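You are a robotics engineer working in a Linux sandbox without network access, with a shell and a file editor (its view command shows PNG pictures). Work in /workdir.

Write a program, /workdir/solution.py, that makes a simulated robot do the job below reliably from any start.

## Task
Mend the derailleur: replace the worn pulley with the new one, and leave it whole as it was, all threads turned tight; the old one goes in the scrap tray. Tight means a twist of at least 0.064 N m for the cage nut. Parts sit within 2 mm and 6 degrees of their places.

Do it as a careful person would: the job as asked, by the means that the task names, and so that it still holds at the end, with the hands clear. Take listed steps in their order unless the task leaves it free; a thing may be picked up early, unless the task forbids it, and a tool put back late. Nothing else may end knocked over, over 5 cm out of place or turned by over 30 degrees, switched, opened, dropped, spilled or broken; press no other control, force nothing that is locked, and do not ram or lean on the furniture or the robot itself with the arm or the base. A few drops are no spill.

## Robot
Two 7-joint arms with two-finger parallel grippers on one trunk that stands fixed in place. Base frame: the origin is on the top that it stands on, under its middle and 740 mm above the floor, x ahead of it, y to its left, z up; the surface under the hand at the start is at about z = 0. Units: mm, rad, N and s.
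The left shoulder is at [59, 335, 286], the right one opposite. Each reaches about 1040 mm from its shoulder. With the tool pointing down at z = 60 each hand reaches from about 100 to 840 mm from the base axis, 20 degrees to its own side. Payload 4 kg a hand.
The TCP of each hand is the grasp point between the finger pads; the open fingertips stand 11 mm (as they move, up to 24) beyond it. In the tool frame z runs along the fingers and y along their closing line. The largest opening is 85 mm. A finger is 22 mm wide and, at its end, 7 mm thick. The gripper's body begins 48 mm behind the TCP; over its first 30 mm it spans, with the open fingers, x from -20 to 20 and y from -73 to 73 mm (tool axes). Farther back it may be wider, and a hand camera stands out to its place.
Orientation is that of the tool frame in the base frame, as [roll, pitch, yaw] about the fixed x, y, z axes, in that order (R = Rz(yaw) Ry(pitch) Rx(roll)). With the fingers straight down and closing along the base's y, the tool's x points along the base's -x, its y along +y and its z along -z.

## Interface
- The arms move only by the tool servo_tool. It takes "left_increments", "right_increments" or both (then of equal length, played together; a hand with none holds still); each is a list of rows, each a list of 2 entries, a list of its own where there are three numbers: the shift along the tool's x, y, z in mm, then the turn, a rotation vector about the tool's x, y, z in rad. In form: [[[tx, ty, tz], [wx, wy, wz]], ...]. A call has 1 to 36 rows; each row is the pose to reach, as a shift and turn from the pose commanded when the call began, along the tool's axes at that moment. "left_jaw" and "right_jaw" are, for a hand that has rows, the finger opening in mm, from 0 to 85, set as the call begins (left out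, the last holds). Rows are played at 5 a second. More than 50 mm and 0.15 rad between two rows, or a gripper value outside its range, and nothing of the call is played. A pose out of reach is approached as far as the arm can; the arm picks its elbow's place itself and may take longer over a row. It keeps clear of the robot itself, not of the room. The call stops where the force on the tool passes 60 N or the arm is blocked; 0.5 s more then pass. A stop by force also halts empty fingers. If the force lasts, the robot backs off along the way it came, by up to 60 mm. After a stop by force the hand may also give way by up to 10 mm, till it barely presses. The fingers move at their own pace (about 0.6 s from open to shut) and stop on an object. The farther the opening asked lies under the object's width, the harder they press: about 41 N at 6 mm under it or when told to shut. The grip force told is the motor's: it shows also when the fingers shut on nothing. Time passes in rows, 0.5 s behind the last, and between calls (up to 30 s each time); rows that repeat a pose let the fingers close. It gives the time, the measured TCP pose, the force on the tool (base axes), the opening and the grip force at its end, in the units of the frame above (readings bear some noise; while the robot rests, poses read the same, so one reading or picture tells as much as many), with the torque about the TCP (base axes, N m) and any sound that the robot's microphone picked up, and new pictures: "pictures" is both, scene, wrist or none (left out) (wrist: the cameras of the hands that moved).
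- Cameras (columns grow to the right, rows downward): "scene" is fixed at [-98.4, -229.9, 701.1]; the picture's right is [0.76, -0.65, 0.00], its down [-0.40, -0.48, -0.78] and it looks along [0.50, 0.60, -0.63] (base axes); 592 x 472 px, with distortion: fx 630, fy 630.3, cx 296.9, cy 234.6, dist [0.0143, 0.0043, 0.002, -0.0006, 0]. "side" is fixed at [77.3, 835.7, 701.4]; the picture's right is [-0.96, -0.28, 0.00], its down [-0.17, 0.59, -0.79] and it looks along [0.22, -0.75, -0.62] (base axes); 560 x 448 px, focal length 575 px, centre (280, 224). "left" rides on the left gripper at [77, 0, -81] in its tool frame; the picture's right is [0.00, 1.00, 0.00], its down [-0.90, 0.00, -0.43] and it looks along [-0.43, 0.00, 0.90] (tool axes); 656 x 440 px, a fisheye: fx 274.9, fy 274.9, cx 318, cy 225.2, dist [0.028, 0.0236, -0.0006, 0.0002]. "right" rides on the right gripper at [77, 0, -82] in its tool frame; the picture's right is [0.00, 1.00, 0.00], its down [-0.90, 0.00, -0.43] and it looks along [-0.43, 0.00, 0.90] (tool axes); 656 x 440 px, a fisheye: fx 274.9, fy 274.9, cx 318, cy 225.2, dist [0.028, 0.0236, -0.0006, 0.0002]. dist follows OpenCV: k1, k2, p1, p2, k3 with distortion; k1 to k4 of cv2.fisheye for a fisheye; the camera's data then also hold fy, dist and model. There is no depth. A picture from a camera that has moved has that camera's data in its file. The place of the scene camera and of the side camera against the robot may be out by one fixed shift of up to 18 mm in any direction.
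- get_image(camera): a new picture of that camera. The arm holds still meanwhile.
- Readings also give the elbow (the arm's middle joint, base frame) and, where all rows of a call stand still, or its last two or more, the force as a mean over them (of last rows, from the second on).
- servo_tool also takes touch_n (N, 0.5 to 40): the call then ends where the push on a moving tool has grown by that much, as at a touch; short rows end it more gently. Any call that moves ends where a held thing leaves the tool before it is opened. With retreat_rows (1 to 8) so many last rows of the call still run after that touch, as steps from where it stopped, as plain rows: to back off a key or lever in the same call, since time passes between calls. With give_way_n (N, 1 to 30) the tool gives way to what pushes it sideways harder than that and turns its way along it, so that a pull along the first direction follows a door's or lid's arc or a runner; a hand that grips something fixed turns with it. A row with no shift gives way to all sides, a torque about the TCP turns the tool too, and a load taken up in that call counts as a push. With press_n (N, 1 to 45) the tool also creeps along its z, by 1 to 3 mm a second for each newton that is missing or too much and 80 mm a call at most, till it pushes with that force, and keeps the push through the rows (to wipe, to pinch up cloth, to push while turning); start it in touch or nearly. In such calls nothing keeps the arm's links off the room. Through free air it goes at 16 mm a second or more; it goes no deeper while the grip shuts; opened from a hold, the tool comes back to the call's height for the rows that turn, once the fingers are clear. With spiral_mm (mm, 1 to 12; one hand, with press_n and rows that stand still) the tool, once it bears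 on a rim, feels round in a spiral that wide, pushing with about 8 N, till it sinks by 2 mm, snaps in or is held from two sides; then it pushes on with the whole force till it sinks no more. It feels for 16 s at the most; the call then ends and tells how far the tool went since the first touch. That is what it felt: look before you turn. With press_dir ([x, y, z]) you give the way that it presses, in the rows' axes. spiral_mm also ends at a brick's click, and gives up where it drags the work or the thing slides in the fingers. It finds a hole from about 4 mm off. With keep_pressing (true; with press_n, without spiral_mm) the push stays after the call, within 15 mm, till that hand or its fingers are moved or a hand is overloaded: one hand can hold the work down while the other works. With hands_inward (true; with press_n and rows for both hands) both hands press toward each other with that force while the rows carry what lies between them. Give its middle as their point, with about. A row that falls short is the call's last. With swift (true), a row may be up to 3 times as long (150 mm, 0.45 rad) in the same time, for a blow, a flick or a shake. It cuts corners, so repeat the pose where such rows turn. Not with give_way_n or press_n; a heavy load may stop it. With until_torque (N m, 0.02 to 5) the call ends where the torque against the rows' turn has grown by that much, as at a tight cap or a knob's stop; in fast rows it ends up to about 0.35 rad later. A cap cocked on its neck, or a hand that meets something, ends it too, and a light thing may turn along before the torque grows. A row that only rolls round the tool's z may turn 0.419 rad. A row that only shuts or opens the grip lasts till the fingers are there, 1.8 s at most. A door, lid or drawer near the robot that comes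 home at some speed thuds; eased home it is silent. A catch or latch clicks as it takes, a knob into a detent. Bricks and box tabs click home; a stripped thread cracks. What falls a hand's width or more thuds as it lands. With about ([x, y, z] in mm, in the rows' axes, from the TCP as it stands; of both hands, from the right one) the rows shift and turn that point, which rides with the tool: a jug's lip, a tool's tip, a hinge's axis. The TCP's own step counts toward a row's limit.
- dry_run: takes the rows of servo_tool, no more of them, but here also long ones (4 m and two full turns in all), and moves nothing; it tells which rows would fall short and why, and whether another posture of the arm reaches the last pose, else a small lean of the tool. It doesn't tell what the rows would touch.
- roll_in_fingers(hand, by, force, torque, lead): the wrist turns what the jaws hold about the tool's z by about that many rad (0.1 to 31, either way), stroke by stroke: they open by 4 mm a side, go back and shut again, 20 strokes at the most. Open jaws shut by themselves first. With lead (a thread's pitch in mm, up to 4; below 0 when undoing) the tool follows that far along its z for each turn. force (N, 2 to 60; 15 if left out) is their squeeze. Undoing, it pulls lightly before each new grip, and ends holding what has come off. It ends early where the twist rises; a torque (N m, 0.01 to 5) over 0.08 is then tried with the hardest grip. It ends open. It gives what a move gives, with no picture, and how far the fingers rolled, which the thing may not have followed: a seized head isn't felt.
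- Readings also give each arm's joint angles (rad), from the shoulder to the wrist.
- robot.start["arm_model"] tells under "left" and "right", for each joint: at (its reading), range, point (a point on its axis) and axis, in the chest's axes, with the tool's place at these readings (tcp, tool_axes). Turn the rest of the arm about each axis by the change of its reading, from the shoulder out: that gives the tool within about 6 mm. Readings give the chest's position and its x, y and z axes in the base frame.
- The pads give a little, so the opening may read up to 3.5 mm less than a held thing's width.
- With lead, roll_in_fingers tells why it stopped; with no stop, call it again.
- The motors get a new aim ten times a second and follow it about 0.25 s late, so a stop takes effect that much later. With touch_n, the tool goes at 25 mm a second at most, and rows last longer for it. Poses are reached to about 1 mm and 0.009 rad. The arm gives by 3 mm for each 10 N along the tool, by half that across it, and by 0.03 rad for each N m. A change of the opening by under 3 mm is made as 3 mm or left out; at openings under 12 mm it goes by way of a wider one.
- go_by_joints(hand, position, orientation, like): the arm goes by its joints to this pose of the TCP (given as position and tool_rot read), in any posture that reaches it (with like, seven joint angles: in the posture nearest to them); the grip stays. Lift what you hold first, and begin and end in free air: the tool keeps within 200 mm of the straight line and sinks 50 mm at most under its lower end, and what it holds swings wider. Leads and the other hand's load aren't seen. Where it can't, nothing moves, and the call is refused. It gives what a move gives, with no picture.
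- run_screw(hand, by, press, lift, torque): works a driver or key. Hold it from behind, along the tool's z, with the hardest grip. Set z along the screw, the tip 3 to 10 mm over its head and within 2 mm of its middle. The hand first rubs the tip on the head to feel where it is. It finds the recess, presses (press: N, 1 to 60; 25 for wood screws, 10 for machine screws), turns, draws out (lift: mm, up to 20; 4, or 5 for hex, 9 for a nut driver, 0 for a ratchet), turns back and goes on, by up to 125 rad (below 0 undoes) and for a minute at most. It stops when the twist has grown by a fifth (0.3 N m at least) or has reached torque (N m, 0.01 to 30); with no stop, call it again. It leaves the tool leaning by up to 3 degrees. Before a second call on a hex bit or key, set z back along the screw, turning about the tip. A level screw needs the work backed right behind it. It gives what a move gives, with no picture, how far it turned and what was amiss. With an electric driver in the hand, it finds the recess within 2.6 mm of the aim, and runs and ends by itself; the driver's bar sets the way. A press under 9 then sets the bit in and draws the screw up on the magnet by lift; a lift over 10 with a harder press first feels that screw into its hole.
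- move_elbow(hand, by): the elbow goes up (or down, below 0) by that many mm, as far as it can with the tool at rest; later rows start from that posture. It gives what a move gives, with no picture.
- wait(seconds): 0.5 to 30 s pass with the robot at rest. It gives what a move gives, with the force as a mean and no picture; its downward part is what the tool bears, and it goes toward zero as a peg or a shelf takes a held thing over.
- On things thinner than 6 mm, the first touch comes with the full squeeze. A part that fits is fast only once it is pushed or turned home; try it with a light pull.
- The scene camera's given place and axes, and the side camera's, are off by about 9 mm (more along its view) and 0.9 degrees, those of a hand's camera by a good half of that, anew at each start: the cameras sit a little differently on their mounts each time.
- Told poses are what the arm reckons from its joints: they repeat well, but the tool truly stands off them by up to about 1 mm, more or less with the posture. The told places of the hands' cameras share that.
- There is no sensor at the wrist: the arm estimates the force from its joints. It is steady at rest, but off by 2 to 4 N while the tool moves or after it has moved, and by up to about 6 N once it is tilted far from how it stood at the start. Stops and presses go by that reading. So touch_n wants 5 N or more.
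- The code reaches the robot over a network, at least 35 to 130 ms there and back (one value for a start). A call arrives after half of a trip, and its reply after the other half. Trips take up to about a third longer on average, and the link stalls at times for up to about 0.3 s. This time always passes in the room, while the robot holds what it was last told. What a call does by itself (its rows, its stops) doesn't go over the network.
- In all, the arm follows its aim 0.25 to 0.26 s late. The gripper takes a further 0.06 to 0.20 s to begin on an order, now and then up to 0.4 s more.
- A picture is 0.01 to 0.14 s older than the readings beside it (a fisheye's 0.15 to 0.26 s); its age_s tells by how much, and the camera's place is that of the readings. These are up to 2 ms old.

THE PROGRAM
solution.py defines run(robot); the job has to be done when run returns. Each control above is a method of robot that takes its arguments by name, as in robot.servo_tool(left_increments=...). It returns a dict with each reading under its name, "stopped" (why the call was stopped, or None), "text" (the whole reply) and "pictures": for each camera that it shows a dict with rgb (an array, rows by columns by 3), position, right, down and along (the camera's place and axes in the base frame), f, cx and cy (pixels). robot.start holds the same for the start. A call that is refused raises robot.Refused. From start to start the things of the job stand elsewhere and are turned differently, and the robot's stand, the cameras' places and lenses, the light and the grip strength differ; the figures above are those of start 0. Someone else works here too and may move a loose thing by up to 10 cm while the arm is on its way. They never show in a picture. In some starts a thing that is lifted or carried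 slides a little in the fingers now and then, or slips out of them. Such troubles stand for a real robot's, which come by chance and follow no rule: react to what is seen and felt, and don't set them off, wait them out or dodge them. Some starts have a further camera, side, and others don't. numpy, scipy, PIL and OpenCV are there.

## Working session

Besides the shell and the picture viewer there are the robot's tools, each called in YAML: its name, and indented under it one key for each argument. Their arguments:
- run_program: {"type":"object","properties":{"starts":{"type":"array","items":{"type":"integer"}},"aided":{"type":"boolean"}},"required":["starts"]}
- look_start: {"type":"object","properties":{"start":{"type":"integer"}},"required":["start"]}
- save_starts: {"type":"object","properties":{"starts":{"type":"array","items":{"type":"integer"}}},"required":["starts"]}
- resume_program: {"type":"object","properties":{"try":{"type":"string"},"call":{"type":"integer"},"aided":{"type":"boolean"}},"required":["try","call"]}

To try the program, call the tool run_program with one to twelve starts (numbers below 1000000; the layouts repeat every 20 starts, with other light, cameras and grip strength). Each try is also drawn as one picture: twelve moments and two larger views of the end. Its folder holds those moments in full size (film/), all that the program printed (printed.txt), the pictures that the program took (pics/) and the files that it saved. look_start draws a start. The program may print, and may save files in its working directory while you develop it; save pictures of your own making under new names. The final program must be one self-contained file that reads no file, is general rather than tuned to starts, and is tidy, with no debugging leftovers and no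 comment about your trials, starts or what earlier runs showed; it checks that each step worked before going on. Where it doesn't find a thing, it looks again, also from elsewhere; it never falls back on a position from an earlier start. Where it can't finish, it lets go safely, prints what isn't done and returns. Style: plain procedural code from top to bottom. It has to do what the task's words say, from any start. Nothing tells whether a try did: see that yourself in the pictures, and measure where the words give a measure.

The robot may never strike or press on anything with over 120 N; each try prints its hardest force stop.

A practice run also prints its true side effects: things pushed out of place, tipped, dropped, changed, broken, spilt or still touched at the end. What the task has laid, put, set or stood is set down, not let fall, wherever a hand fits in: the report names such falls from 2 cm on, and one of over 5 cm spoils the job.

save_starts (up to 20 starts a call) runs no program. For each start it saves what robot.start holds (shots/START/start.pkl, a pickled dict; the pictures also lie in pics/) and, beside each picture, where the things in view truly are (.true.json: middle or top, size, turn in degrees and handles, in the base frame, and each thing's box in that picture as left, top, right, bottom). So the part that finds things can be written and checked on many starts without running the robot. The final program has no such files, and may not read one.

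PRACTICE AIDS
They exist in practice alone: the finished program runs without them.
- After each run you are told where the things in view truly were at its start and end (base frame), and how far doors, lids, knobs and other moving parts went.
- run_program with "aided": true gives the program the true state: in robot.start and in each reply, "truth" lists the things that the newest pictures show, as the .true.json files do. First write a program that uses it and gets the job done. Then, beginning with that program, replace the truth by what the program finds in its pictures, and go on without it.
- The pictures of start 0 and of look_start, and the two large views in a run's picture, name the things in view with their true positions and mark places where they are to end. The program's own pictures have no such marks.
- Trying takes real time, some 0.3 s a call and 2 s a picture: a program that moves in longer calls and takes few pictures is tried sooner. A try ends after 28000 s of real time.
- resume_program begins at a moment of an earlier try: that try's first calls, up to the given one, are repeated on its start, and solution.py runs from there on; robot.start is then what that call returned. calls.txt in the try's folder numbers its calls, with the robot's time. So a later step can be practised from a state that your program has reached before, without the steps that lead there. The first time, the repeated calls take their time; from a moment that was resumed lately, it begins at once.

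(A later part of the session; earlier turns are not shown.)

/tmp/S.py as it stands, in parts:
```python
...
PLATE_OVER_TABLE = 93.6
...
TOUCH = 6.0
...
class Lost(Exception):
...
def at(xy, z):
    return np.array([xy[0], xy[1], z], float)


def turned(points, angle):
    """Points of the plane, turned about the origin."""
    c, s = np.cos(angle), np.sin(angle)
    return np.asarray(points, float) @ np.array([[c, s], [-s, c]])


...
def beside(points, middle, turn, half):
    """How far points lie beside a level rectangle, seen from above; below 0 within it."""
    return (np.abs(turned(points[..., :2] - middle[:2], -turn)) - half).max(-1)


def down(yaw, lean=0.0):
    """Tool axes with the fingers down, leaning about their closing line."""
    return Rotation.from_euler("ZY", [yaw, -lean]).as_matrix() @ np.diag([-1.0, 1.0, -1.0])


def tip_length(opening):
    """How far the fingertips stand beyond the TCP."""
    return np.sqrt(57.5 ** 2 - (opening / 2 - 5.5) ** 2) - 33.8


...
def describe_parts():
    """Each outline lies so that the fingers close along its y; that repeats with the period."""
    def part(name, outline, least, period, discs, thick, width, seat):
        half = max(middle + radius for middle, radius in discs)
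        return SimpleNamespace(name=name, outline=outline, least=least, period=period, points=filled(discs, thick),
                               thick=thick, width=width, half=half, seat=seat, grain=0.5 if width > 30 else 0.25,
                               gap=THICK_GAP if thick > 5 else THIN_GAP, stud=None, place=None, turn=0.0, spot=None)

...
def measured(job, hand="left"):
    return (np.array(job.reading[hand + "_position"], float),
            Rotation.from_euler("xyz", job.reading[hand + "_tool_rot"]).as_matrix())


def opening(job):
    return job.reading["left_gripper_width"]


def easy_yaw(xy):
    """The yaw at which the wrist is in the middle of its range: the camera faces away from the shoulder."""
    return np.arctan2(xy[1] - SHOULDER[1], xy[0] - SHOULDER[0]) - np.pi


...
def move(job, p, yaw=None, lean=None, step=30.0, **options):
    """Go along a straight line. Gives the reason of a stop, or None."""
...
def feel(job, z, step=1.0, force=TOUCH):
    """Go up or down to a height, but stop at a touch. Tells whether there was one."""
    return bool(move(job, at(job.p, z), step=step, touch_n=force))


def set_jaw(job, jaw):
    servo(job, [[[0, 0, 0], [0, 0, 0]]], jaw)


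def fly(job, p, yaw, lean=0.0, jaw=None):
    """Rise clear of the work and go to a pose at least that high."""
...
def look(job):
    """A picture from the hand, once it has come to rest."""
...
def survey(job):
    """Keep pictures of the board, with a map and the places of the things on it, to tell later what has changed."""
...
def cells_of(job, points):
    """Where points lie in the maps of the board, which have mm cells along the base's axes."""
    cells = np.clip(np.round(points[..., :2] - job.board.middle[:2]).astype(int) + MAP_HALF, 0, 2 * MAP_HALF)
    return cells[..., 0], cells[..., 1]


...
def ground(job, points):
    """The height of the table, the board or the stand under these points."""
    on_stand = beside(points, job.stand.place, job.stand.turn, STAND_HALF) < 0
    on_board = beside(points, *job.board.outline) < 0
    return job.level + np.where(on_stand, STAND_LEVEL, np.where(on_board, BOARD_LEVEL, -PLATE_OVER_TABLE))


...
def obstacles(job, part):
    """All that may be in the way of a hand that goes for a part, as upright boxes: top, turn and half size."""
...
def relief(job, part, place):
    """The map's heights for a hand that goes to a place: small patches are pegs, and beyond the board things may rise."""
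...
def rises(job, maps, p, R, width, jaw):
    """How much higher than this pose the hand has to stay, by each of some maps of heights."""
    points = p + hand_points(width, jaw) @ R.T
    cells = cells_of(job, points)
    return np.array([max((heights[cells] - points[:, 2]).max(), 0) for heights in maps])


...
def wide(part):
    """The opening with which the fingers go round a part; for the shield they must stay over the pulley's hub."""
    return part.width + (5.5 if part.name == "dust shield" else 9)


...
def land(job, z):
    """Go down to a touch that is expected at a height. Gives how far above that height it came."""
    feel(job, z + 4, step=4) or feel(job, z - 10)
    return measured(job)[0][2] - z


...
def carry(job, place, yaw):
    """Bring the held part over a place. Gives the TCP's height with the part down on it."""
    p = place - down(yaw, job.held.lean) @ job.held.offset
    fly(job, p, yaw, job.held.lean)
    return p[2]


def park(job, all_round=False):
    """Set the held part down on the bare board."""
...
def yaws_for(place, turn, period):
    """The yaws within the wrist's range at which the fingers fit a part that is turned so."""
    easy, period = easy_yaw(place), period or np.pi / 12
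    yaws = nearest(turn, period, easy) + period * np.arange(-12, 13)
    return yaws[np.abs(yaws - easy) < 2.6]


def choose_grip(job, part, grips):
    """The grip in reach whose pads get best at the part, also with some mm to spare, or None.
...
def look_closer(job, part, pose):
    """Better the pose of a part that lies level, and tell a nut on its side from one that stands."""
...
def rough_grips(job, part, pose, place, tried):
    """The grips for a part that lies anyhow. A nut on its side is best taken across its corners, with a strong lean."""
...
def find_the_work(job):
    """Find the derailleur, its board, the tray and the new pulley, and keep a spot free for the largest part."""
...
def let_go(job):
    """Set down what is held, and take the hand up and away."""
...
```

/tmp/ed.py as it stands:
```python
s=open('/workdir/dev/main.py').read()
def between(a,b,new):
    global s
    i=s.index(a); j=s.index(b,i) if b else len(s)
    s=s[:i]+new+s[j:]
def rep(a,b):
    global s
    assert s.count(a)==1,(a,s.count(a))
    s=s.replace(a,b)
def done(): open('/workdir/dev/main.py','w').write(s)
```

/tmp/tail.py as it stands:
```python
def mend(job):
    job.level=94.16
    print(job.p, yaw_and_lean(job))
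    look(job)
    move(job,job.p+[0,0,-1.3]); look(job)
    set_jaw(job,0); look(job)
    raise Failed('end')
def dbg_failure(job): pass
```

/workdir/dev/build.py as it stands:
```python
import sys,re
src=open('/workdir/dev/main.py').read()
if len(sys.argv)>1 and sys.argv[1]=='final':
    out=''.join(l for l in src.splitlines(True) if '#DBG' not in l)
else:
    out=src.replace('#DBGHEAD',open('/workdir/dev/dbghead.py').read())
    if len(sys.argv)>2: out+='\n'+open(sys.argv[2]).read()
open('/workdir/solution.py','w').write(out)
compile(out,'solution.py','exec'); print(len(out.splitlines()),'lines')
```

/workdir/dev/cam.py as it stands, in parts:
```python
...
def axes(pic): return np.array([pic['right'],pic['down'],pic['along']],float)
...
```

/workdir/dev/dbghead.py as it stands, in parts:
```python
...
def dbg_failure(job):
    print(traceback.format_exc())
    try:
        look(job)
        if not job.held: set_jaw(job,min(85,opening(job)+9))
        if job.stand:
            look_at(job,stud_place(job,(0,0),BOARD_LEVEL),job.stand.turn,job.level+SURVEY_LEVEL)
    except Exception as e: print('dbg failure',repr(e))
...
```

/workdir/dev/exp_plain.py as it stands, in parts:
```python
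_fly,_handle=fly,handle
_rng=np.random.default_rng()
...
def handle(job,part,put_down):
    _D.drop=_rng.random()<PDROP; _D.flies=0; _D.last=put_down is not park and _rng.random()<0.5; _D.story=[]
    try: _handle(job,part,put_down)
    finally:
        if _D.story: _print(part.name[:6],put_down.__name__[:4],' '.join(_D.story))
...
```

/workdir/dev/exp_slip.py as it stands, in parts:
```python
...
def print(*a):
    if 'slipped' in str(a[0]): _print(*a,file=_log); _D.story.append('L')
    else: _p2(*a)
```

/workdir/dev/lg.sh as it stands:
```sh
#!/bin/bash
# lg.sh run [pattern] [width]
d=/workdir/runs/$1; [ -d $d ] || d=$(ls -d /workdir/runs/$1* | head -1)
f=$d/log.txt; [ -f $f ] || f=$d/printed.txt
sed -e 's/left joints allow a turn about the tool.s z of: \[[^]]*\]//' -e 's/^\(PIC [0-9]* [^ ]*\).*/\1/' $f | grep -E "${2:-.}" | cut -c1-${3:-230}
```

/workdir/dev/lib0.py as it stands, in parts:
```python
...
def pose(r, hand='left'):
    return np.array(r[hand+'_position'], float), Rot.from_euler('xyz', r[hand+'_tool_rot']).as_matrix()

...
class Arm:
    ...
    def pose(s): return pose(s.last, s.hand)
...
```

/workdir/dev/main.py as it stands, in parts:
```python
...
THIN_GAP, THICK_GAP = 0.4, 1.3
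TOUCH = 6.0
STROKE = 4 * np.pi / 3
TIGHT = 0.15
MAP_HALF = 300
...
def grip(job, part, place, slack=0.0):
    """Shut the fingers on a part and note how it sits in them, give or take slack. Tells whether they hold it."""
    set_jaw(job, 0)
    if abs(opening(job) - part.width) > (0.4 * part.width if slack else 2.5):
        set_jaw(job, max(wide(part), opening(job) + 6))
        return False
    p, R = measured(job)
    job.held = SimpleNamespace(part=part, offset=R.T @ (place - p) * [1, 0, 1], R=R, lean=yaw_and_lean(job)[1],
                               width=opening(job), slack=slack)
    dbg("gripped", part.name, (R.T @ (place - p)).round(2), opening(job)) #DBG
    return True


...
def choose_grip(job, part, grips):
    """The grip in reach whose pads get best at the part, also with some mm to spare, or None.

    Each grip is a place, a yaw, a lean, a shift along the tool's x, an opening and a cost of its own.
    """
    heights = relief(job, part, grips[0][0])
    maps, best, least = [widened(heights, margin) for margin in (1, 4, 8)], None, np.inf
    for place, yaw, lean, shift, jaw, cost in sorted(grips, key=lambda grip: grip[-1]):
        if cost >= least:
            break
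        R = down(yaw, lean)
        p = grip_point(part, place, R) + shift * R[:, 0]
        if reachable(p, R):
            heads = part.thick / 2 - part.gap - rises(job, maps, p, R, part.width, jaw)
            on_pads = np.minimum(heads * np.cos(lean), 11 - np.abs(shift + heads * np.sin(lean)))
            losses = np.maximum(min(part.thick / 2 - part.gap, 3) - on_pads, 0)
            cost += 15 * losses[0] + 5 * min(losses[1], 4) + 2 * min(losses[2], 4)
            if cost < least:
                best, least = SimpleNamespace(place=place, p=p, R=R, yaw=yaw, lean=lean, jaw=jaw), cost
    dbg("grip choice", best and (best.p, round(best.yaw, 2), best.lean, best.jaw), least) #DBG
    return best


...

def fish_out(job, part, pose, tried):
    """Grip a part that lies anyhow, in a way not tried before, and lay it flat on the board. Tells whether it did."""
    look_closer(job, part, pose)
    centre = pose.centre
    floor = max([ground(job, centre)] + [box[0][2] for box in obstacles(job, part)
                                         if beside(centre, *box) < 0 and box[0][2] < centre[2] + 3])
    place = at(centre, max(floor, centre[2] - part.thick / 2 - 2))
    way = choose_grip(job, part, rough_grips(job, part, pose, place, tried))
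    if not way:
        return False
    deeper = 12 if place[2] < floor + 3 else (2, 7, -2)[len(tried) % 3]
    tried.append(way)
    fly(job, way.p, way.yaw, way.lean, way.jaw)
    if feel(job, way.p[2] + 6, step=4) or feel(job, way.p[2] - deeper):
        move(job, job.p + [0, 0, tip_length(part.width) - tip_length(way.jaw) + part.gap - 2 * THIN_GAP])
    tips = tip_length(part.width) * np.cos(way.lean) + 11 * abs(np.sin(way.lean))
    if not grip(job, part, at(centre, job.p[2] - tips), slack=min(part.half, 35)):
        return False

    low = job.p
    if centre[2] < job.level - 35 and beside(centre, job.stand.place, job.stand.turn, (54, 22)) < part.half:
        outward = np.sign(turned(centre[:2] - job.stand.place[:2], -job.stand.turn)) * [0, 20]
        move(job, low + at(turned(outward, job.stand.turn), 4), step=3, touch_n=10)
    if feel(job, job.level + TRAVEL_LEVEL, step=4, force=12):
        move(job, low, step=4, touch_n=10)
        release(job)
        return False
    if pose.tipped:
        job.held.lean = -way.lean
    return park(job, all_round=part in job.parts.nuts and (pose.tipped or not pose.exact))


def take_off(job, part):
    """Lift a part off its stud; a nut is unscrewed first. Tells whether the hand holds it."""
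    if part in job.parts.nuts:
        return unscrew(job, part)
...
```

View /tmp/c.png

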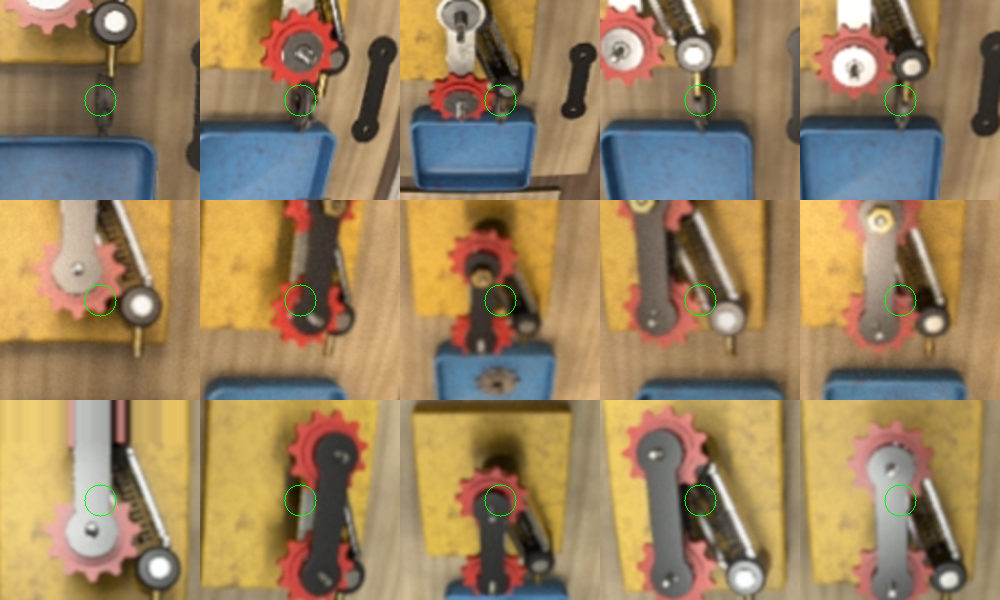

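```bash
cd /workdir && cat > /tmp/e2.py <<'EOF'
exec(open('/tmp/ed.py').read())
rep('''    """Shut the fingers on a part and note how it sits in them, give or take slack. Tells whether they hold it."""
    set_jaw(job, 0)
    if abs(opening(job) - part.width) > (0.4 * part.width if slack else 2.5):
''','''    """Shut the fingers on a part and note how it sits in them, give or take slack. Tells whether they hold it."""
    set_jaw(job, 0)
    by_its_sides = (0.6 * part.width if slack else part.width - 2.5) < opening(job) < part.width + 2.5
    by_its_faces = slack and part.thick > 5 and abs(opening(job) - part.thick) < 1
    if not (by_its_sides or by_its_faces):
''')
rep('''            heads = part.thick / 2 - part.gap - rises(job, maps, p, R, part.width, jaw)
''','''            heads = part.thick / 2 - part.gap - rises(job, maps, p, R, min(part.width, jaw), jaw)
''')
rep('''                best, least = SimpleNamespace(place=place, p=p, R=R, yaw=yaw, lean=lean, jaw=jaw), cost
''','''                blocked = heads[0] < -part.thick / 2
                best, least = SimpleNamespace(place=place, p=p, R=R, yaw=yaw, lean=lean, jaw=jaw, blocked=blocked), cost
''')
between('def fish_out(','    tried.append(way)','''def drag_clear(job, part, pose):
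    """Draw a lying part away from what stands beside it, with the shut fingertips on its top."""
    top = pose.centre + [0, 0, part.thick / 2]
    spots = [top + along * pose.axes[:, 0] for along in ((0, -16, 16, -36, 36) if part is job.parts.plate else (0,))]
    way = choose_grip(job, part, [(spot, yaw, lean, 8 * np.sign(lean), 0, np.linalg.norm(spot - top) + 40 * abs(lean))
                                  for spot, yaw, lean in product(spots, yaws_for(top, job.stand.turn, None),
                                                                 np.arange(-4, 5) / 8)])
    if not way:
        return
    crowding = ndimage.gaussian_filter(np.clip(relief(job, part, top) - pose.centre[2], 0, 20), 15)
    points = pose.centre + part.points @ pose.axes.T
    shift = min((at(turned([DRAG, 0], angle), 0) for angle in job.stand.turn + np.arange(16) * np.pi / 8),
                key=lambda shift: crowding[cells_of(job, points + shift)].sum())
    fly(job, way.p, way.yaw, way.lean, 0)
    felt = land(job, way.p[2])
    dbg("drag", shift, felt) #DBG
    if -8 < felt < 6:
        move(job, job.p + shift, step=2, press_n=TOUCH, press_dir=(-job.R[2]).tolist())
    feel(job, job.p[2] + 15, step=4, force=12)


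def tip_over(job, part):
    """Lay down a pulley that stands on its edge between the open fingers."""
    aside = job.R[:, 1] * np.sign(job.R[:2, 1] @ (job.p - job.stand.place)[:2])
    feel(job, part.place[2] + 0.8 * part.width + tip_length(opening(job)), step=4)
    move(job, job.p + aside * (opening(job) / 2 + 10), step=3, touch_n=10)
    part.place = part.place + aside * (part.half + part.thick / 2)


def fish_out(job, part, pose, tried):
    """Grip a part that lies anyhow, in a way not tried before, and lay it flat on the board. Tells whether it did."""
    look_closer(job, part, pose)
    centre, base = pose.centre, ground(job, pose.centre)
    floor = max([base] + [box[0][2] for box in obstacles(job, part) if beside(centre, *box) < 0 and box[0][2] < centre[2] + 3])
    place = at(centre, max(floor, centre[2] - part.thick / 2 - 2))
    way = choose_grip(job, part, rough_grips(job, part, pose, place, tried))
    if not way:
        return False
    deeper = 12 if place[2] < base + 3 else (0, 6, -3)[len(tried) % 3]
''')
rep('''    tried.append(way)
    fly(''','''    tried.append(way)
    if place[2] < base + 8 and way.blocked != (len(tried) % 3 == 0):
        drag_clear(job, part, pose)
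        return False
    fly(''')
rep('''        job.held.lean = -way.lean
    return park(job, all_round=part in job.parts.nuts and (pose.tipped or not pose.exact))
''','''        job.held.lean = -way.lean
    on_edge = job.held.width < part.width / 2
    park(job, all_round=part in job.parts.nuts and (pose.tipped or not pose.exact))
    if on_edge:
        tip_over(job, part)
    return True
''')
rep('''TOUCH = 6.0
''','''TOUCH = 6.0
DRAG = 20.0
''')
done()
EOF
python3 /tmp/e2.py; cat dev/resume.py; python3 - <<'EOF'
import sys; sys.path.insert(0,'/tmp'); import S,numpy as np
R=S.down(0,0.5); print(R.round(2))
EOF
```

```text
"""resume.py run checkpoint [code-file]: builds solution.py that goes on from a checkpoint; prints the call number."""
import sys,glob,pickle,base64,zlib,subprocess
run=glob.glob('/workdir/runs/%s*'%sys.argv[1])[0]; ck=glob.glob(run+'/ck_*%s*.pkl'%sys.argv[2]); assert len(ck)==1,ck
raw=open(ck[0],'rb').read(); t=pickle.loads(raw)['reading']['time_s']
call=[l.split()[0] for l in open(run+'/calls.txt') if l.split()[2:3]==['s'] and abs(float(l.split()[1])-t)<0.051][0]
STEPS=[('take_off_first','handle(job,P.nuts[0],park)'),('take_off_second','handle(job,P.nuts[1],park)'),('take_off_cage','handle(job,P.plate,park)'),
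('take_off_dust','handle(job,P.shield,park)'),('take_off_worn','handle(job,P.worn,scrap)')]+[('put_on_'+n,'dbg_check(job,"put_on",P.%s);handle(job,P.%s,put_on)'%(v,v)) for n,v in
 (('new','new'),('dust','shield'),('cage','plate'),('first','nuts[0]'),('second','nuts[1]'))]
k=[i for i,(n,c) in enumerate(STEPS) if n in ck[0]][0]
body=open(sys.argv[3]).read() if len(sys.argv)>3 else '\n'.join(c for n,c in STEPS[k:])+'\nsight_stand(job,jaw=85)'
tail='''
import base64,zlib
def mend(job):
    fresh=job.parts
    vars(job).update(pickle.loads(zlib.decompress(base64.b64decode(%r)))); P=job.parts
    for a,b in zip([*P.nuts,P.plate,P.shield,P.worn,P.new],[*fresh.nuts,fresh.plate,fresh.shield,fresh.worn,fresh.new]):
        for k,v in vars(b).items():
            if k not in ('stud','place','turn') and (k not in ('on',) or not hasattr(a,k)): setattr(a,k,v)
%s
'''%(base64.b64encode(zlib.compress(raw)),''.join('    '+l+'\n' for l in body.split('\n')))
open('/tmp/tail.py','w').write(tail)
subprocess.run(['python3','/workdir/dev/build.py','dbg','/tmp/tail.py']); print(run.split('/')[-1],'call',call)
[[-0.88  0.    0.48]
 [ 0.    1.    0.  ]
 [-0.48  0.   -0.88]]
```

```bash
cd /workdir && cat > /tmp/e3.py <<'EOF'
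exec(open('/tmp/ed.py').read())
rep("8 * np.sign(lean), 0,","-10 * np.sign(lean), 0,")
rep('''    """Grip a part that lies anyhow, in a way not tried before, and lay it flat on the board. Tells whether it did."""
''','''    """Grip a part that lies anyhow, in a way not tried before, and lay it flat on the board. Tells whether it did.

    Where the fingers have no room round it, or have missed it twice, it is only drawn clear.
    """
''')
done()
EOF
python3 /tmp/e3.py; python3 - <<'EOF'
s=open('/workdir/dev/exp_plain.py').read()
s+='''
def drop_at(job,part,xy,yaw,low):
    def dropped(job):
        place=at(job.stand.place[:2]+xy,0); place[2]=ground(job,place)
        z=carry(job,place,yaw)
        if low: feel(job,z+6,step=4) and move(job,job.p+[0,0,2])
        part.place=part.spot[0] if part.spot else part.place
        job.held=None; set_jaw(job,wide(part)); feel(job,job.p[2]+15,step=4,force=15); return True
    home=part.place
    _handle(job,part,dropped)
def run(robot):
    P=describe_parts()
    job = SimpleNamespace(robot=robot, reading=robot.start, parts=P, mount=np.zeros(6), level=PLATE_OVER_TABLE, stand=None, tray=None, board=None, surveys=[], held=None)
    job.p, job.R = measured(job); U=_rng.uniform
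    def trial(part,xy,yaw,low):
        drop_at(job,part,np.array(xy),yaw,low); handle(job,part,park); survey(job)
    try:
        find_the_work(job)
        for part in P.nuts: handle(job,part,park); survey(job)
        y0=job.stand.turn
        trial(P.nuts[0],(U(-2,2),U(-15,15)),y0,True)
        for part in (P.plate,P.shield,P.worn): handle(job,part,park); survey(job)
        T=[(P.plate,(U(70,80),U(-20,20)),y0,True),(P.plate,(U(-48,-32),U(-30,30)),y0,True),(P.worn,(U(-20,30),U(-100,-85)),y0,False),
           (P.worn,(U(-30,30),U(-125,-70)),y0,False),(P.shield,(U(-30,30),U(-60,60)),y0,False),(P.plate,(U(-80,-55),U(-40,40)),y0+U(-.4,.4),False)]
        for k in _rng.permutation(len(T)): trial(*T[k])
        print('ALL OK')
    except Exception as e:
        print('Not finished',repr(e)); dbg_failure(job)
    let_go(job)
    fly(job,np.array([420.,760,330]),easy_yaw([420,760]),0.6); look(job)
'''
open('/workdir/dev/exp_hard.py','w').write(s.replace("    fly(job,np.array([420.,760,330]),easy_yaw([420,760]),0.6); look(job)\n",""))
EOF
python3 dev/build.py dbg dev/exp_hard.py
```

```text
1487 lines
```

run_program:
  starts: [160,161,163,166,170,171,173,174]
  aided: true

```text
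start 160: the program ran to its end; ended at 2635 s after 1727 calls; force stops 1, the hardest at 60 N; side effects: none; picture: runs/023_start160/film.png
truly, at the start (base frame, mm): dust shield middle [315.0, 332.0, 88.0], turned -90.0 degrees; pulley middle [205.0, 180.0, 21.0], turned -90.0 degrees; dust shield middle [315.0, 268.0, 88.0], turned -90.0 degrees; pulley middle [315.0, 268.0, 82.0], turned -90.0 degrees; outer cage plate middle [315.0, 300.0, 92.0], turned -90.0 degrees; cage nut middle [315.0, 332.0, 98.0], turned -90.0 degrees; cage nut middle [315.0, 268.0, 98.0], turned -90.0 degrees; worn pulley middle [315.0, 332.0, 82.0], turned -90.0 degrees; scrap tray top [325.0, 142.0, 13.0], turned -90.0 degrees; pedal cage frame middle [385.0, -5.0, 65.0], turned -90.0 degrees; tread block middle [390.0, -102.0, 53.0], turned -90.0 degrees; tread block middle [310.0, -102.0, 53.0], turned -90.0 degrees; outer end plate middle [315.0, -5.0, 20.0], turned -90.0 degrees; chrome barrel middle [245.0, -102.0, 52.0], turned -90.0 degrees; black dust cap middle [248.0, -5.0, 22.0], turned -90.0 degrees; block board middle [290.0, -40.0, 14.0], turned -90.0 degrees
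truly, at the end (base frame, mm): dust shield middle [315.0, 332.0, 77.0], turned -90.0 degrees; dust shield middle [395.0, 248.0, 11.0], turned -72.0 degrees; pulley middle [205.0, 179.0, 21.0], turned -90.0 degrees; dust shield middle [315.0, 267.0, 88.0], turned -93.0 degrees; pulley middle [315.0, 267.0, 82.0], turned -90.0 degrees; outer cage plate middle [287.0, 452.0, 11.0], turned 91.0 degrees; cage nut middle [359.0, 396.0, 14.0], turned -89.0 degrees; cage nut middle [395.0, 300.0, 14.0], turned 60.0 degrees; worn pulley middle [407.0, 365.0, 13.0], turned 107.0 degrees; scrap tray top [325.0, 141.0, 13.0], turned -89.0 degrees; derailleur stand middle [315.0, 295.0, 56.0], turned -90.0 degrees; derailleur board middle [300.0, 300.0, 11.0], turned -90.0 degrees; derailleur leaflet middle [560.0, 312.0, 133.0], turned -90.0 degrees; scrap tray middle [325.0, 141.0, 22.0], turned -89.0 degrees; tread block middle [390.0, -102.0, 53.0], turned -90.0 degrees; tread block middle [310.0, -102.0, 53.0], turned -90.0 degrees
first  park t- (0,11,92 t0 e5) f+
worn p park t- (13,-182,16 t0 e1) f+
cage p park t- (-31,-19,34 t0 e1) f- (-51,-18,33 t0 e1) f- (-75,-18,13 t180 e2) f- (-75,-18,13 t180 e2) f- (-85,-30,13 t180 e2) f- none t- (-84,-45,13 t180 e3) f+
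cage p park t- (80,1,17 t180 e2) f+
dust s park t- (-25,24,37 t180 e4) f- (-41,24,32 t180 e0) f+
worn p park t- (-28,-85,20 t7 e5) f- none t- (-22,-84,22 t0 e10) f+
cage p park t- (-77,-20,13 t180 e2) f- (-91,-6,13 t180 e2) f- (-91,-23,12 t180 e1) f- (-91,-23,12 t180 e1) f- (-91,-6,12 t180 e2) f- none t- (-92,-23,13 t180 e2) f+
ALL OK

start 161: the program ran to its end; ended at 1247 s after 937 calls; force stops 1, the hardest at 60 N; side effects: dr worn was dropped, not set down; picture: runs/023_start161/film.png
truly, at the start (base frame, mm): dust shield middle [365.0, 82.0, 88.0], turned -90.0 degrees; pulley middle [255.0, -70.0, 21.0], turned -90.0 degrees; dust shield middle [365.0, 18.0, 88.0], turned -90.0 degrees; pulley middle [365.0, 18.0, 82.0], turned -90.0 degrees; outer cage plate middle [365.0, 50.0, 92.0], turned -90.0 degrees; cage nut middle [365.0, 82.0, 98.0], turned -90.0 degrees; cage nut middle [365.0, 18.0, 98.0], turned -90.0 degrees; worn pulley middle [365.0, 82.0, 82.0], turned -90.0 degrees; scrap tray top [375.0, -108.0, 13.0], turned -90.0 degrees; pedal cage frame middle [435.0, -255.0, 65.0], turned -90.0 degrees; scrap tray middle [375.0, -108.0, 22.0], turned -90.0 degrees; derailleur leaflet middle [618.0, 85.0, 133.0], turned -90.0 degrees; outer end plate middle [365.0, -255.0, 20.0], turned -90.0 degrees; derailleur stand middle [365.0, 46.0, 56.0], turned -90.0 degrees; tread block middle [440.0, -352.0, 53.0], turned -90.0 degrees; black dust cap middle [298.0, -255.0, 22.0], turned -90.0 degrees
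truly, at the end (base frame, mm): dust shield middle [365.0, 82.0, 77.0], turned -90.0 degrees; dust shield middle [282.0, 55.0, 11.0], turned 1.0 degrees; pulley middle [255.0, -71.0, 21.0], turned -90.0 degrees; dust shield middle [364.0, 18.0, 88.0], turned -90.0 degrees; pulley middle [364.0, 18.0, 82.0], turned -90.0 degrees; outer cage plate middle [342.0, 202.0, 11.0], turned -90.0 degrees; cage nut middle [373.0, 138.0, 14.0], turned 149.0 degrees; cage nut middle [310.0, 140.0, 14.0], turned 151.0 degrees; worn pulley middle [382.0, -19.0, 31.0], turned 4.0 degrees; scrap tray top [375.0, -108.0, 13.0], turned -90.0 degrees; derailleur stand middle [364.0, 46.0, 56.0], turned -90.0 degrees; derailleur board middle [350.0, 50.0, 11.0], turned -90.0 degrees; scrap tray middle [375.0, -108.0, 22.0], turned -90.0 degrees; derailleur leaflet middle [618.0, 85.0, 133.0], turned -90.0 degrees; tread block middle [360.0, -352.0, 53.0], turned -90.0 degrees; chrome barrel middle [295.0, -352.0, 52.0], turned -90.0 degrees
first  park t- (-1,-14,97 t0 e0) f+
worn p park t- none t- none t- none t- none t- none t- none t- none t- none t- none t- none t- none t- none t- none t- none
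Not finished Failed('the worn pulley could not be put in its place')

start 163: the program ran to its end; ended at 2205 s after 1466 calls; force stops 2, the hardest at 60 N; side effects: none; picture: runs/023_start163/film.png
truly, at the start (base frame, mm): dust shield middle [315.0, 382.0, 88.0], turned -90.0 degrees; pulley middle [205.0, 230.0, 21.0], turned -90.0 degrees; dust shield middle [315.0, 318.0, 88.0], turned -90.0 degrees; pulley middle [315.0, 318.0, 82.0], turned -90.0 degrees; outer cage plate middle [315.0, 350.0, 92.0], turned -90.0 degrees; cage nut middle [315.0, 382.0, 98.0], turned -90.0 degrees; cage nut middle [315.0, 318.0, 98.0], turned -90.0 degrees; worn pulley middle [315.0, 382.0, 82.0], turned -90.0 degrees; scrap tray top [325.0, 192.0, 13.0], turned -90.0 degrees; pedal cage frame middle [385.0, 45.0, 65.0], turned -90.0 degrees; derailleur leaflet middle [566.0, 344.0, 133.0], turned -92.0 degrees; tread block middle [390.0, -52.0, 53.0], turned -90.0 degrees; tread block middle [310.0, -52.0, 53.0], turned -90.0 degrees; derailleur stand middle [315.0, 346.0, 56.0], turned -90.0 degrees; outer end plate middle [315.0, 45.0, 20.0], turned -90.0 degrees; chrome barrel middle [245.0, -52.0, 52.0], turned -90.0 degrees
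truly, at the end (base frame, mm): dust shield middle [314.0, 382.0, 77.0], turned -90.0 degrees; dust shield middle [407.0, 391.0, 11.0], turned -55.0 degrees; pulley middle [205.0, 229.0, 21.0], turned -90.0 degrees; dust shield middle [315.0, 318.0, 88.0], turned -90.0 degrees; pulley middle [315.0, 318.0, 82.0], turned -90.0 degrees; outer cage plate middle [257.0, 379.0, 21.0], turned 91.0 degrees; cage nut middle [359.0, 449.0, 14.0], turned 92.0 degrees; cage nut middle [395.0, 350.0, 14.0], turned 61.0 degrees; worn pulley middle [407.0, 290.0, 13.0], turned -100.0 degrees; scrap tray top [325.0, 191.0, 13.0], turned -90.0 degrees; derailleur stand middle [315.0, 346.0, 56.0], turned -90.0 degrees; derailleur board middle [300.0, 350.0, 11.0], turned -90.0 degrees; scrap tray middle [325.0, 191.0, 22.0], turned -90.0 degrees; derailleur leaflet middle [566.0, 344.0, 133.0], turned -92.0 degrees; pedal cage frame middle [385.0, 45.0, 65.0], turned -90.0 degrees; brass block nut middle [190.0, 75.0, 21.0], turned -90.0 degrees
first  park t- (-1,-6,96 t0 e1) f+
worn p park t- (8,-90,18 t180 e5) f+
cage p park t- (-70,20,13 t0 e2) f- (-83,34,12 t0 e1) f+
cage p park t- (80,-14,16 t1 e3) f+
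dust s park t- (-9,49,34 t180 e2) f+ L t- (90,38,12 t180 e1) f+
worn p park t- (-20,-90,20 t174 e9) f+ t- (-23,-89,19 t180 e8) f- (-25,-91,17 t180 e7) f+
cage p park t- (-40,19,32 t0 e0) f- none t- (-58,27,25 t90 e4) f- none t- (-58,29,25 t90 e4) f-
Not finished Failed('the hand did not reach its place')
dbg failure Failed('the hand did not reach its place')

start 166: the program ran to its end; ended at 2051 s after 1394 calls; force stops 0; side effects: none; picture: runs/023_start166/film.png
truly, at the start (base frame, mm): dust shield middle [365.0, 332.0, 77.0], turned -90.0 degrees; dust shield middle [365.0, 332.0, 88.0], turned -90.0 degrees; pulley middle [255.0, 180.0, 21.0], turned -90.0 degrees; pulley middle [365.0, 268.0, 82.0], turned -90.0 degrees; outer cage plate middle [365.0, 300.0, 92.0], turned -90.0 degrees; cage nut middle [365.0, 332.0, 98.0], turned -90.0 degrees; cage nut middle [365.0, 268.0, 98.0], turned -90.0 degrees; worn pulley middle [365.0, 332.0, 82.0], turned -90.0 degrees; scrap tray top [359.0, 150.0, 13.0], turned -80.0 degrees; pedal cage frame middle [435.0, -5.0, 65.0], turned -90.0 degrees; tread block middle [360.0, -102.0, 53.0], turned -90.0 degrees; tread block middle [440.0, -102.0, 53.0], turned -90.0 degrees; chrome barrel middle [295.0, -102.0, 52.0], turned -90.0 degrees; outer end plate middle [365.0, -5.0, 20.0], turned -90.0 degrees; black dust cap middle [298.0, -5.0, 22.0], turned -90.0 degrees; derailleur leaflet middle [614.0, 300.0, 133.0], turned -91.0 degrees
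truly, at the end (base frame, mm): dust shield middle [365.0, 332.0, 77.0], turned -90.0 degrees; dust shield middle [445.0, 299.0, 11.0], turned -173.0 degrees; pulley middle [255.0, 179.0, 21.0], turned -90.0 degrees; dust shield middle [365.0, 267.0, 88.0], turned -98.0 degrees; pulley middle [365.0, 267.0, 82.0], turned -98.0 degrees; outer cage plate middle [313.0, 298.0, 33.0], turned -128.0 degrees; cage nut middle [405.0, 392.0, 14.0], turned 90.0 degrees; cage nut middle [337.0, 449.0, 14.0], turned 150.0 degrees; worn pulley middle [453.0, 375.0, 13.0], turned 152.0 degrees; scrap tray top [359.0, 150.0, 13.0], turned -80.0 degrees; derailleur stand middle [365.0, 295.0, 56.0], turned -90.0 degrees; derailleur board middle [350.0, 300.0, 11.0], turned -90.0 degrees; scrap tray middle [359.0, 150.0, 22.0], turned -80.0 degrees; derailleur leaflet middle [614.0, 300.0, 133.0], turned -91.0 degrees; tread block middle [360.0, -102.0, 53.0], turned -90.0 degrees; chrome barrel middle [295.0, -102.0, 52.0], turned -90.0 degrees
first  park t- (0,4,94 t0 e3) f+
worn p park t- (-30,-85,26 t35 e6) L f- (95,74,14 t0 e2) f+
cage p park t- (76,-11,13 t0 e0) f- (95,-12,14 t11 e2) f- (105,-12,13 t0 e3) f- (105,-31,13 t0 e2) f+
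dust s park t- (-10,46,35 t180 e3) f- (-12,44,36 t180 e3) f- (-10,49,58 t180 e26) f- (-10,43,34 t180 e2) f+
cage p park t- (-46,-13,34 t0 e1) f- (-60,-13,22 t69 e1) f- none t- (-60,-13,20 t69 e0) f- (-60,-13,21 t69 e0) f- (-76,-13,13 t180 e2) f- (-88,-1,12 t180 e2)
Not finished Failed('the hand did not reach its place')
dbg failure Failed('the hand did not reach its place')

start 170: the program ran to its end; ended at 2191 s after 1441 calls; force stops 0; side effects: none; picture: runs/023_start170/film.png
truly, at the start (base frame, mm): pulley middle [255.0, 280.0, 21.0], turned -90.0 degrees; dust shield middle [365.0, 368.0, 88.0], turned -90.0 degrees; pulley middle [365.0, 368.0, 82.0], turned -90.0 degrees; outer cage plate middle [365.0, 400.0, 92.0], turned -90.0 degrees; cage nut middle [365.0, 432.0, 98.0], turned -90.0 degrees; cage nut middle [365.0, 368.0, 98.0], turned -90.0 degrees; worn pulley middle [365.0, 432.0, 82.0], turned -90.0 degrees; scrap tray top [375.0, 242.0, 13.0], turned -90.0 degrees; tread block middle [360.0, -2.0, 53.0], turned -90.0 degrees; tread block middle [440.0, -2.0, 53.0], turned -90.0 degrees; chrome barrel middle [295.0, -2.0, 52.0], turned -90.0 degrees; pedal cage frame middle [435.0, 95.0, 65.0], turned -90.0 degrees; outer end plate middle [365.0, 95.0, 20.0], turned -90.0 degrees; black dust cap middle [298.0, 95.0, 22.0], turned -90.0 degrees; block board middle [340.0, 60.0, 14.0], turned -90.0 degrees; brass block nut middle [240.0, 65.0, 21.0], turned -90.0 degrees
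truly, at the end (base frame, mm): dust shield middle [365.0, 432.0, 77.0], turned -90.0 degrees; dust shield middle [340.0, 520.0, 11.0], turned 159.0 degrees; pulley middle [255.0, 279.0, 21.0], turned -90.0 degrees; dust shield middle [365.0, 368.0, 88.0], turned -75.0 degrees; pulley middle [366.0, 367.0, 82.0], turned -76.0 degrees; outer cage plate middle [304.0, 379.0, 21.0], turned -90.0 degrees; cage nut middle [409.0, 496.0, 14.0], turned 90.0 degrees; cage nut middle [289.0, 482.0, 14.0], turned 131.0 degrees; worn pulley middle [456.0, 400.0, 13.0], turned -180.0 degrees; scrap tray top [375.0, 242.0, 13.0], turned -90.0 degrees; derailleur stand middle [365.0, 395.0, 56.0], turned -90.0 degrees; derailleur board middle [350.0, 400.0, 11.0], turned -90.0 degrees; scrap tray middle [375.0, 242.0, 22.0], turned -90.0 degrees; derailleur leaflet middle [615.0, 388.0, 133.0], turned -88.0 degrees; tread block middle [360.0, -2.0, 53.0], turned -90.0 degrees; chrome barrel middle [295.0, -2.0, 52.0], turned -90.0 degrees
first  park t- (0,7,94 t0 e4) f+
dust s park t- (110,19,13 t161 e2) f+
cage p park t- (-78,-9,12 t0 e2) f- (-85,1,12 t0 e1) f+
cage p park t- (-43,-21,33 t0 e1) f- (-60,-20,23 t69 e2) f- (-60,-21,22 t68 e2) f- none t- (-61,-20,22 t68 e1) f- (-60,-20,21 t68 e1) f- none t- (-60,-20,22 t68 e1) f- (-60,-21,22 t68 e1) f- none t- (-60,-21,22 t68 e1) f- (-60,-21,21 t68 e1) f- none t- (-60,-20,22 t68 e1)
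Not finished Failed('the cage plate could not be put in its place')

start 171: the program ran to its end; ended at 2558 s after 1704 calls; force stops 1, the hardest at 60 N; side effects: dr worn was dropped, not set down; picture: runs/023_start171/film.png
truly, at the start (base frame, mm): dust shield middle [315.0, 432.0, 88.0], turned -90.0 degrees; pulley middle [205.0, 280.0, 21.0], turned -90.0 degrees; dust shield middle [315.0, 368.0, 88.0], turned -90.0 degrees; pulley middle [315.0, 368.0, 82.0], turned -90.0 degrees; outer cage plate middle [315.0, 400.0, 92.0], turned -90.0 degrees; cage nut middle [315.0, 432.0, 98.0], turned -90.0 degrees; cage nut middle [315.0, 368.0, 98.0], turned -90.0 degrees; worn pulley middle [315.0, 432.0, 82.0], turned -90.0 degrees; scrap tray top [325.0, 242.0, 13.0], turned -90.0 degrees; tread block middle [390.0, -2.0, 53.0], turned -90.0 degrees; tread block middle [310.0, -2.0, 53.0], turned -90.0 degrees; pedal cage frame middle [385.0, 95.0, 65.0], turned -90.0 degrees; chrome barrel middle [245.0, -2.0, 52.0], turned -90.0 degrees; outer end plate middle [315.0, 95.0, 20.0], turned -90.0 degrees; pedal leaflet middle [569.0, -115.0, 133.0], turned -90.0 degrees; block board middle [290.0, 60.0, 14.0], turned -90.0 degrees
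truly, at the end (base frame, mm): dust shield middle [315.0, 432.0, 77.0], turned -90.0 degrees; dust shield middle [407.0, 432.0, 11.0], turned -8.0 degrees; pulley middle [205.0, 279.0, 21.0], turned -90.0 degrees; dust shield middle [315.0, 368.0, 88.0], turned -89.0 degrees; pulley middle [315.0, 368.0, 82.0], turned -89.0 degrees; outer cage plate middle [287.0, 552.0, 11.0], turned 91.0 degrees; cage nut middle [358.0, 504.0, 14.0], turned -135.0 degrees; cage nut middle [414.0, 393.0, 14.0], turned 1.0 degrees; worn pulley middle [321.0, 308.0, 30.0], turned 41.0 degrees; scrap tray top [350.0, 262.0, 13.0], turned -49.0 degrees; derailleur stand middle [315.0, 396.0, 56.0], turned -90.0 degrees; derailleur board middle [300.0, 400.0, 11.0], turned -90.0 degrees; scrap tray middle [350.0, 262.0, 22.0], turned -49.0 degrees; derailleur leaflet middle [563.0, 399.0, 133.0], turned -90.0 degrees; tread block middle [390.0, -2.0, 53.0], turned -90.0 degrees; tread block middle [310.0, -2.0, 53.0], turned -90.0 degrees
first  park t- (0,1,92 t0 e5) f+
cage p park t- (-78,10,11 t0 e2) f- (-91,24,12 t0 e3) f+
worn p park t- (-19,-86,20 t36 e7) f+
cage p park t- (66,1,17 t31 e3) f- (83,0,13 t27 e3) f+ t- (-29,149,12 t0 e2) f+ t- (-28,153,12 t0 e2) f+
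dust s park t- (-31,-19,32 t180 e3) f- (-45,-19,32 t180 e2) f+
worn p park t- (0,-98,24 t60 e3) f- none t- none t- none t- none t- none t- none t- none t- none t- none t- none t- none t- none t- none
Not finished Failed('the worn pulley could not be put in its place')

start 173: the program ran to its end; ended at 2957 s after 1951 calls; force stops 0; side effects: none; picture: runs/023_start173/film.png
truly, at the start (base frame, mm): dust shield middle [365.0, 282.0, 88.0], turned -90.0 degrees; pulley middle [255.0, 130.0, 21.0], turned -90.0 degrees; dust shield middle [365.0, 218.0, 88.0], turned -90.0 degrees; pulley middle [365.0, 218.0, 82.0], turned -90.0 degrees; outer cage plate middle [365.0, 250.0, 92.0], turned -90.0 degrees; cage nut middle [365.0, 282.0, 98.0], turned -90.0 degrees; cage nut middle [365.0, 218.0, 98.0], turned -90.0 degrees; worn pulley middle [365.0, 282.0, 82.0], turned -90.0 degrees; scrap tray top [375.0, 92.0, 13.0], turned -90.0 degrees; scrap tray middle [375.0, 92.0, 22.0], turned -90.0 degrees; pedal cage frame middle [435.0, -55.0, 65.0], turned -90.0 degrees; outer end plate middle [365.0, -55.0, 20.0], turned -90.0 degrees; black dust cap middle [298.0, -55.0, 22.0], turned -90.0 degrees; brass block nut middle [240.0, -25.0, 21.0], turned -90.0 degrees; tread block middle [360.0, -152.0, 53.0], turned -90.0 degrees; derailleur stand middle [365.0, 246.0, 56.0], turned -90.0 degrees
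truly, at the end (base frame, mm): dust shield middle [355.0, 270.0, 77.0], turned -74.0 degrees; dust shield middle [470.0, 276.0, 11.0], turned -51.0 degrees; pulley middle [255.0, 130.0, 21.0], turned -90.0 degrees; dust shield middle [370.0, 208.0, 77.0], turned -73.0 degrees; dust shield middle [452.0, 254.0, 11.0], turned 60.0 degrees; pulley middle [454.0, 182.0, 13.0], turned 92.0 degrees; outer cage plate middle [261.0, 67.0, 11.0], turned 179.0 degrees; cage nut middle [409.0, 347.0, 14.0], turned 148.0 degrees; cage nut middle [344.0, 392.0, 14.0], turned -165.0 degrees; worn pulley middle [395.0, 157.0, 13.0], turned 56.0 degrees; scrap tray top [375.0, 86.0, 13.0], turned -92.0 degrees; derailleur stand middle [363.0, 234.0, 56.0], turned -77.0 degrees; derailleur board middle [350.0, 250.0, 11.0], turned -90.0 degrees; derailleur leaflet middle [612.0, 273.0, 133.0], turned -90.0 degrees; scrap tray middle [375.0, 86.0, 22.0], turned -92.0 degrees; tread block middle [360.0, -152.0, 53.0], turned -90.0 degrees
first  park t- (0,7,95 t0 e2) f+
worn p park t- (-24,-84,24 t148 e3) f+
worn p park t- (23,-86,25 t159 e7) f- (29,-41,54 t180 e62) f- (6,21,37 t180 e118) f- (-20,9,58 t180 e122) f- (-6,2,90 t180 e127) f- (3,-61,40 t180 e48) L f- (95,-17,15 t180 e99) f- (90,-22,14 t180 e91) f+
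dust s park t- (9,76,12 t0 e1) f+
cage p park t- (75,9,13 t0 e2) f- (94,18,13 t0 e2) f+
cage p park t- (-36,0,33 t0 e1) f- (-54,0,33 t0 e2) f- (-54,0,32 t0 e2) f- (-54,0,32 t0 e2) f+
cage p park t- (-78,-21,13 t0 e3) f- (-86,-7,12 t0 e2) f- (-86,11,12 t0 e2) f- (-87,31,13 t0 e3) f- (-1,-76,24 t0 e154) f- (-86,50,12 t0 e2) f+
ALL OK

start 174: the program ran to its end; ended at 1896 s after 1284 calls; force stops 0; side effects: none; picture: runs/023_start174/film.png
truly, at the start (base frame, mm): dust shield middle [365.0, 82.0, 88.0], turned -90.0 degrees; pulley middle [255.0, -70.0, 21.0], turned -90.0 degrees; dust shield middle [365.0, 18.0, 88.0], turned -90.0 degrees; pulley middle [365.0, 18.0, 82.0], turned -90.0 degrees; outer cage plate middle [365.0, 50.0, 92.0], turned -90.0 degrees; cage nut middle [365.0, 82.0, 98.0], turned -90.0 degrees; cage nut middle [365.0, 18.0, 98.0], turned -90.0 degrees; worn pulley middle [365.0, 82.0, 82.0], turned -90.0 degrees; scrap tray top [375.0, -108.0, 13.0], turned -90.0 degrees; derailleur leaflet middle [613.0, 86.0, 133.0], turned -90.0 degrees; derailleur stand middle [365.0, 45.0, 56.0], turned -90.0 degrees; pedal cage frame middle [435.0, -255.0, 65.0], turned -90.0 degrees; derailleur board middle [350.0, 50.0, 11.0], turned -90.0 degrees; scrap tray middle [375.0, -108.0, 22.0], turned -90.0 degrees; outer end plate middle [365.0, -255.0, 20.0], turned -90.0 degrees; tread block middle [440.0, -352.0, 53.0], turned -90.0 degrees
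truly, at the end (base frame, mm): dust shield middle [364.0, 82.0, 77.0], turned -90.0 degrees; dust shield middle [413.0, 150.0, 11.0], turned -90.0 degrees; pulley middle [255.0, -71.0, 21.0], turned -90.0 degrees; dust shield middle [365.0, 18.0, 88.0], turned -92.0 degrees; pulley middle [365.0, 17.0, 82.0], turned -92.0 degrees; outer cage plate middle [303.0, 27.0, 21.0], turned 90.0 degrees; cage nut middle [341.0, 202.0, 14.0], turned -29.0 degrees; cage nut middle [285.0, 139.0, 14.0], turned 151.0 degrees; worn pulley middle [273.0, 203.0, 13.0], turned 24.0 degrees; scrap tray top [377.0, -108.0, 13.0], turned -90.0 degrees; derailleur stand middle [364.0, 45.0, 56.0], turned -90.0 degrees; derailleur board middle [350.0, 50.0, 11.0], turned -90.0 degrees; scrap tray middle [377.0, -108.0, 22.0], turned -90.0 degrees; derailleur leaflet middle [613.0, 86.0, 133.0], turned -90.0 degrees; tread block middle [360.0, -352.0, 53.0], turned -90.0 degrees; chrome barrel middle [295.0, -352.0, 52.0], turned -90.0 degrees
first  park t- (0,3,94 t0 e3) f+
worn p park t- (18,-172,16 t0 e2) f+
cage p park t- (74,-15,14 t0 e3) f- (93,-15,13 t0 e2) f+
cage p park t- (-45,-21,33 t0 e1) f- (-59,-21,22 t68 e3) f- none t- (-59,-21,23 t68 e3) f- (-60,-22,22 t68 e2) f- (-60,-22,22 t68 e1) f- none t- (-60,-21,23 t67 e3) f- (-59,-22,23 t68 e2) f- none t- (-59,-21,25 t67 e4) f- (-60,-21,22 t67 e3) f- (-59,-21,25 t67 e4) f- none
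Not finished Failed('the cage plate could not be put in its place')
```

```bash
cd /workdir && F='s/handle\///g;s/ rt[0-9]*//;s/np.float64//g;s/array//g;s/ Tz[^ ]*//;s/stopped in row/row/;s/(left hand)//'; for r in 160 161 163 171; do dev/lg.sh 023_start$r . 400 | grep -E "force" | grep -v "changed by as much" | sed -e "$F" | cut -c1-200; done; for r in 163 166; do echo; dev/lg.sh 023_start$r . 420 | grep -v '^   fit' | grep -B3 "^Not finished" | sed -e "$F" | cut -c1-330; done
```

```text
  1902.9 trial/fish_out/grip/set_jaw p[286.  213.5  41. ] e[-0.7 -0.7  4.3] F[0.4, -1.8, -0.1] w0.0/14.1 J  | row 1 : the force on the tool passed its limit at 60 N (the readings are from after the st
  964.1 trial/take_off/grip/set_jaw p[363.8  82.3 102.8] e[-0.3 -0.4  2.6] F[-2.7, 1.9, 3.7] w8.0/31.5 J  | row 1 : the force on the tool passed its limit at 60 N (the readings are from after the stop
  1649.0 trial/fish_out/grip/set_jaw p[298.9 264.3  40.2] e[ 0.5 -0.2  2.6] F[2.1, 0.3, 1.7] w27.5/0.1 J  | row 1 : the force on the tool passed its limit at 60 N (the readings are from after the stop
  1732.0 trial/fish_out/grip/set_jaw p[294.  260.7  41.9] e[ 0.5 -1.   5.6] F[-1.0, 0.2, -1.4] w0.0/31.8 J  | row 1 : the force on the tool passed its limit at 60 N (the readings are from after the st
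  2392.8 trial/take_off/grip/set_jaw p[314.6 432.8 102.7] e[0.3 0.3 2.3] F[-1.8, 1.2, 6.0] w7.9/30.3 J  | row 1 : the force on the tool passed its limit at 60 N (the readings are from after the stop);

  2192.3 trial/search_for/search_for/look_round/look_at/fly/fly/move p[255.2 386.7 145.7] e[-0.3 -0.5 -0.1] F[1.0, -0.7, -2.7] w24.8/0.1 J 
  2196.4 trial/search_for/search_for/look_round/look_at/fly/fly/move p[286.  289.3 203.8] e[-0.  -0.3 -0.7] F[-1.9, -0.8, -3.9] w85.2/0.0 J 
  2199.0 trial/search_for/search_for/look_round/look_at/fly/fly/move p[306.3 224.4 244.1] e[ -7.9  24.9 -14.7] F[0.0, 0.0, -2.8] w85.2/0.0 J left hand out of reach, approached as far as the arm can: row 10 (row 10: joint 6, 7 at its end (1 is at the shoulder); short by 12.0 mm and 0.157 rad) | 
Not finished Failed('the hand did not reach its place')

  2026.1 trial/fish_out/feel/move p[274.8 324.9 145.8] e[-0.4  0.  -0.1] F[-1.7, -0.7, -0.9] w16.0/21.9 J 
  2027.7 trial/fish_out/park/carry/fly/fly/move p[274.7 324.7 181.2] e[-0.5 -0.2  0.3] F[-1.4, -0.9, -0.5] w16.0/21.2 J 
  2032.8 trial/fish_out/park/carry/fly/fly/move p[321.8 288.4 181.7] e[-43.5  36.2   0.8] F[-1.6, 0.0, 0.4] w16.0/21.5 J left hand out of reach, approached as far as the arm can: row 7 (row 7: joint 4 at its end (1 is at the shoulder); short by 3.0 mm and 0.052 rad) | 
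Not finished Failed('the hand did not reach its place')
```

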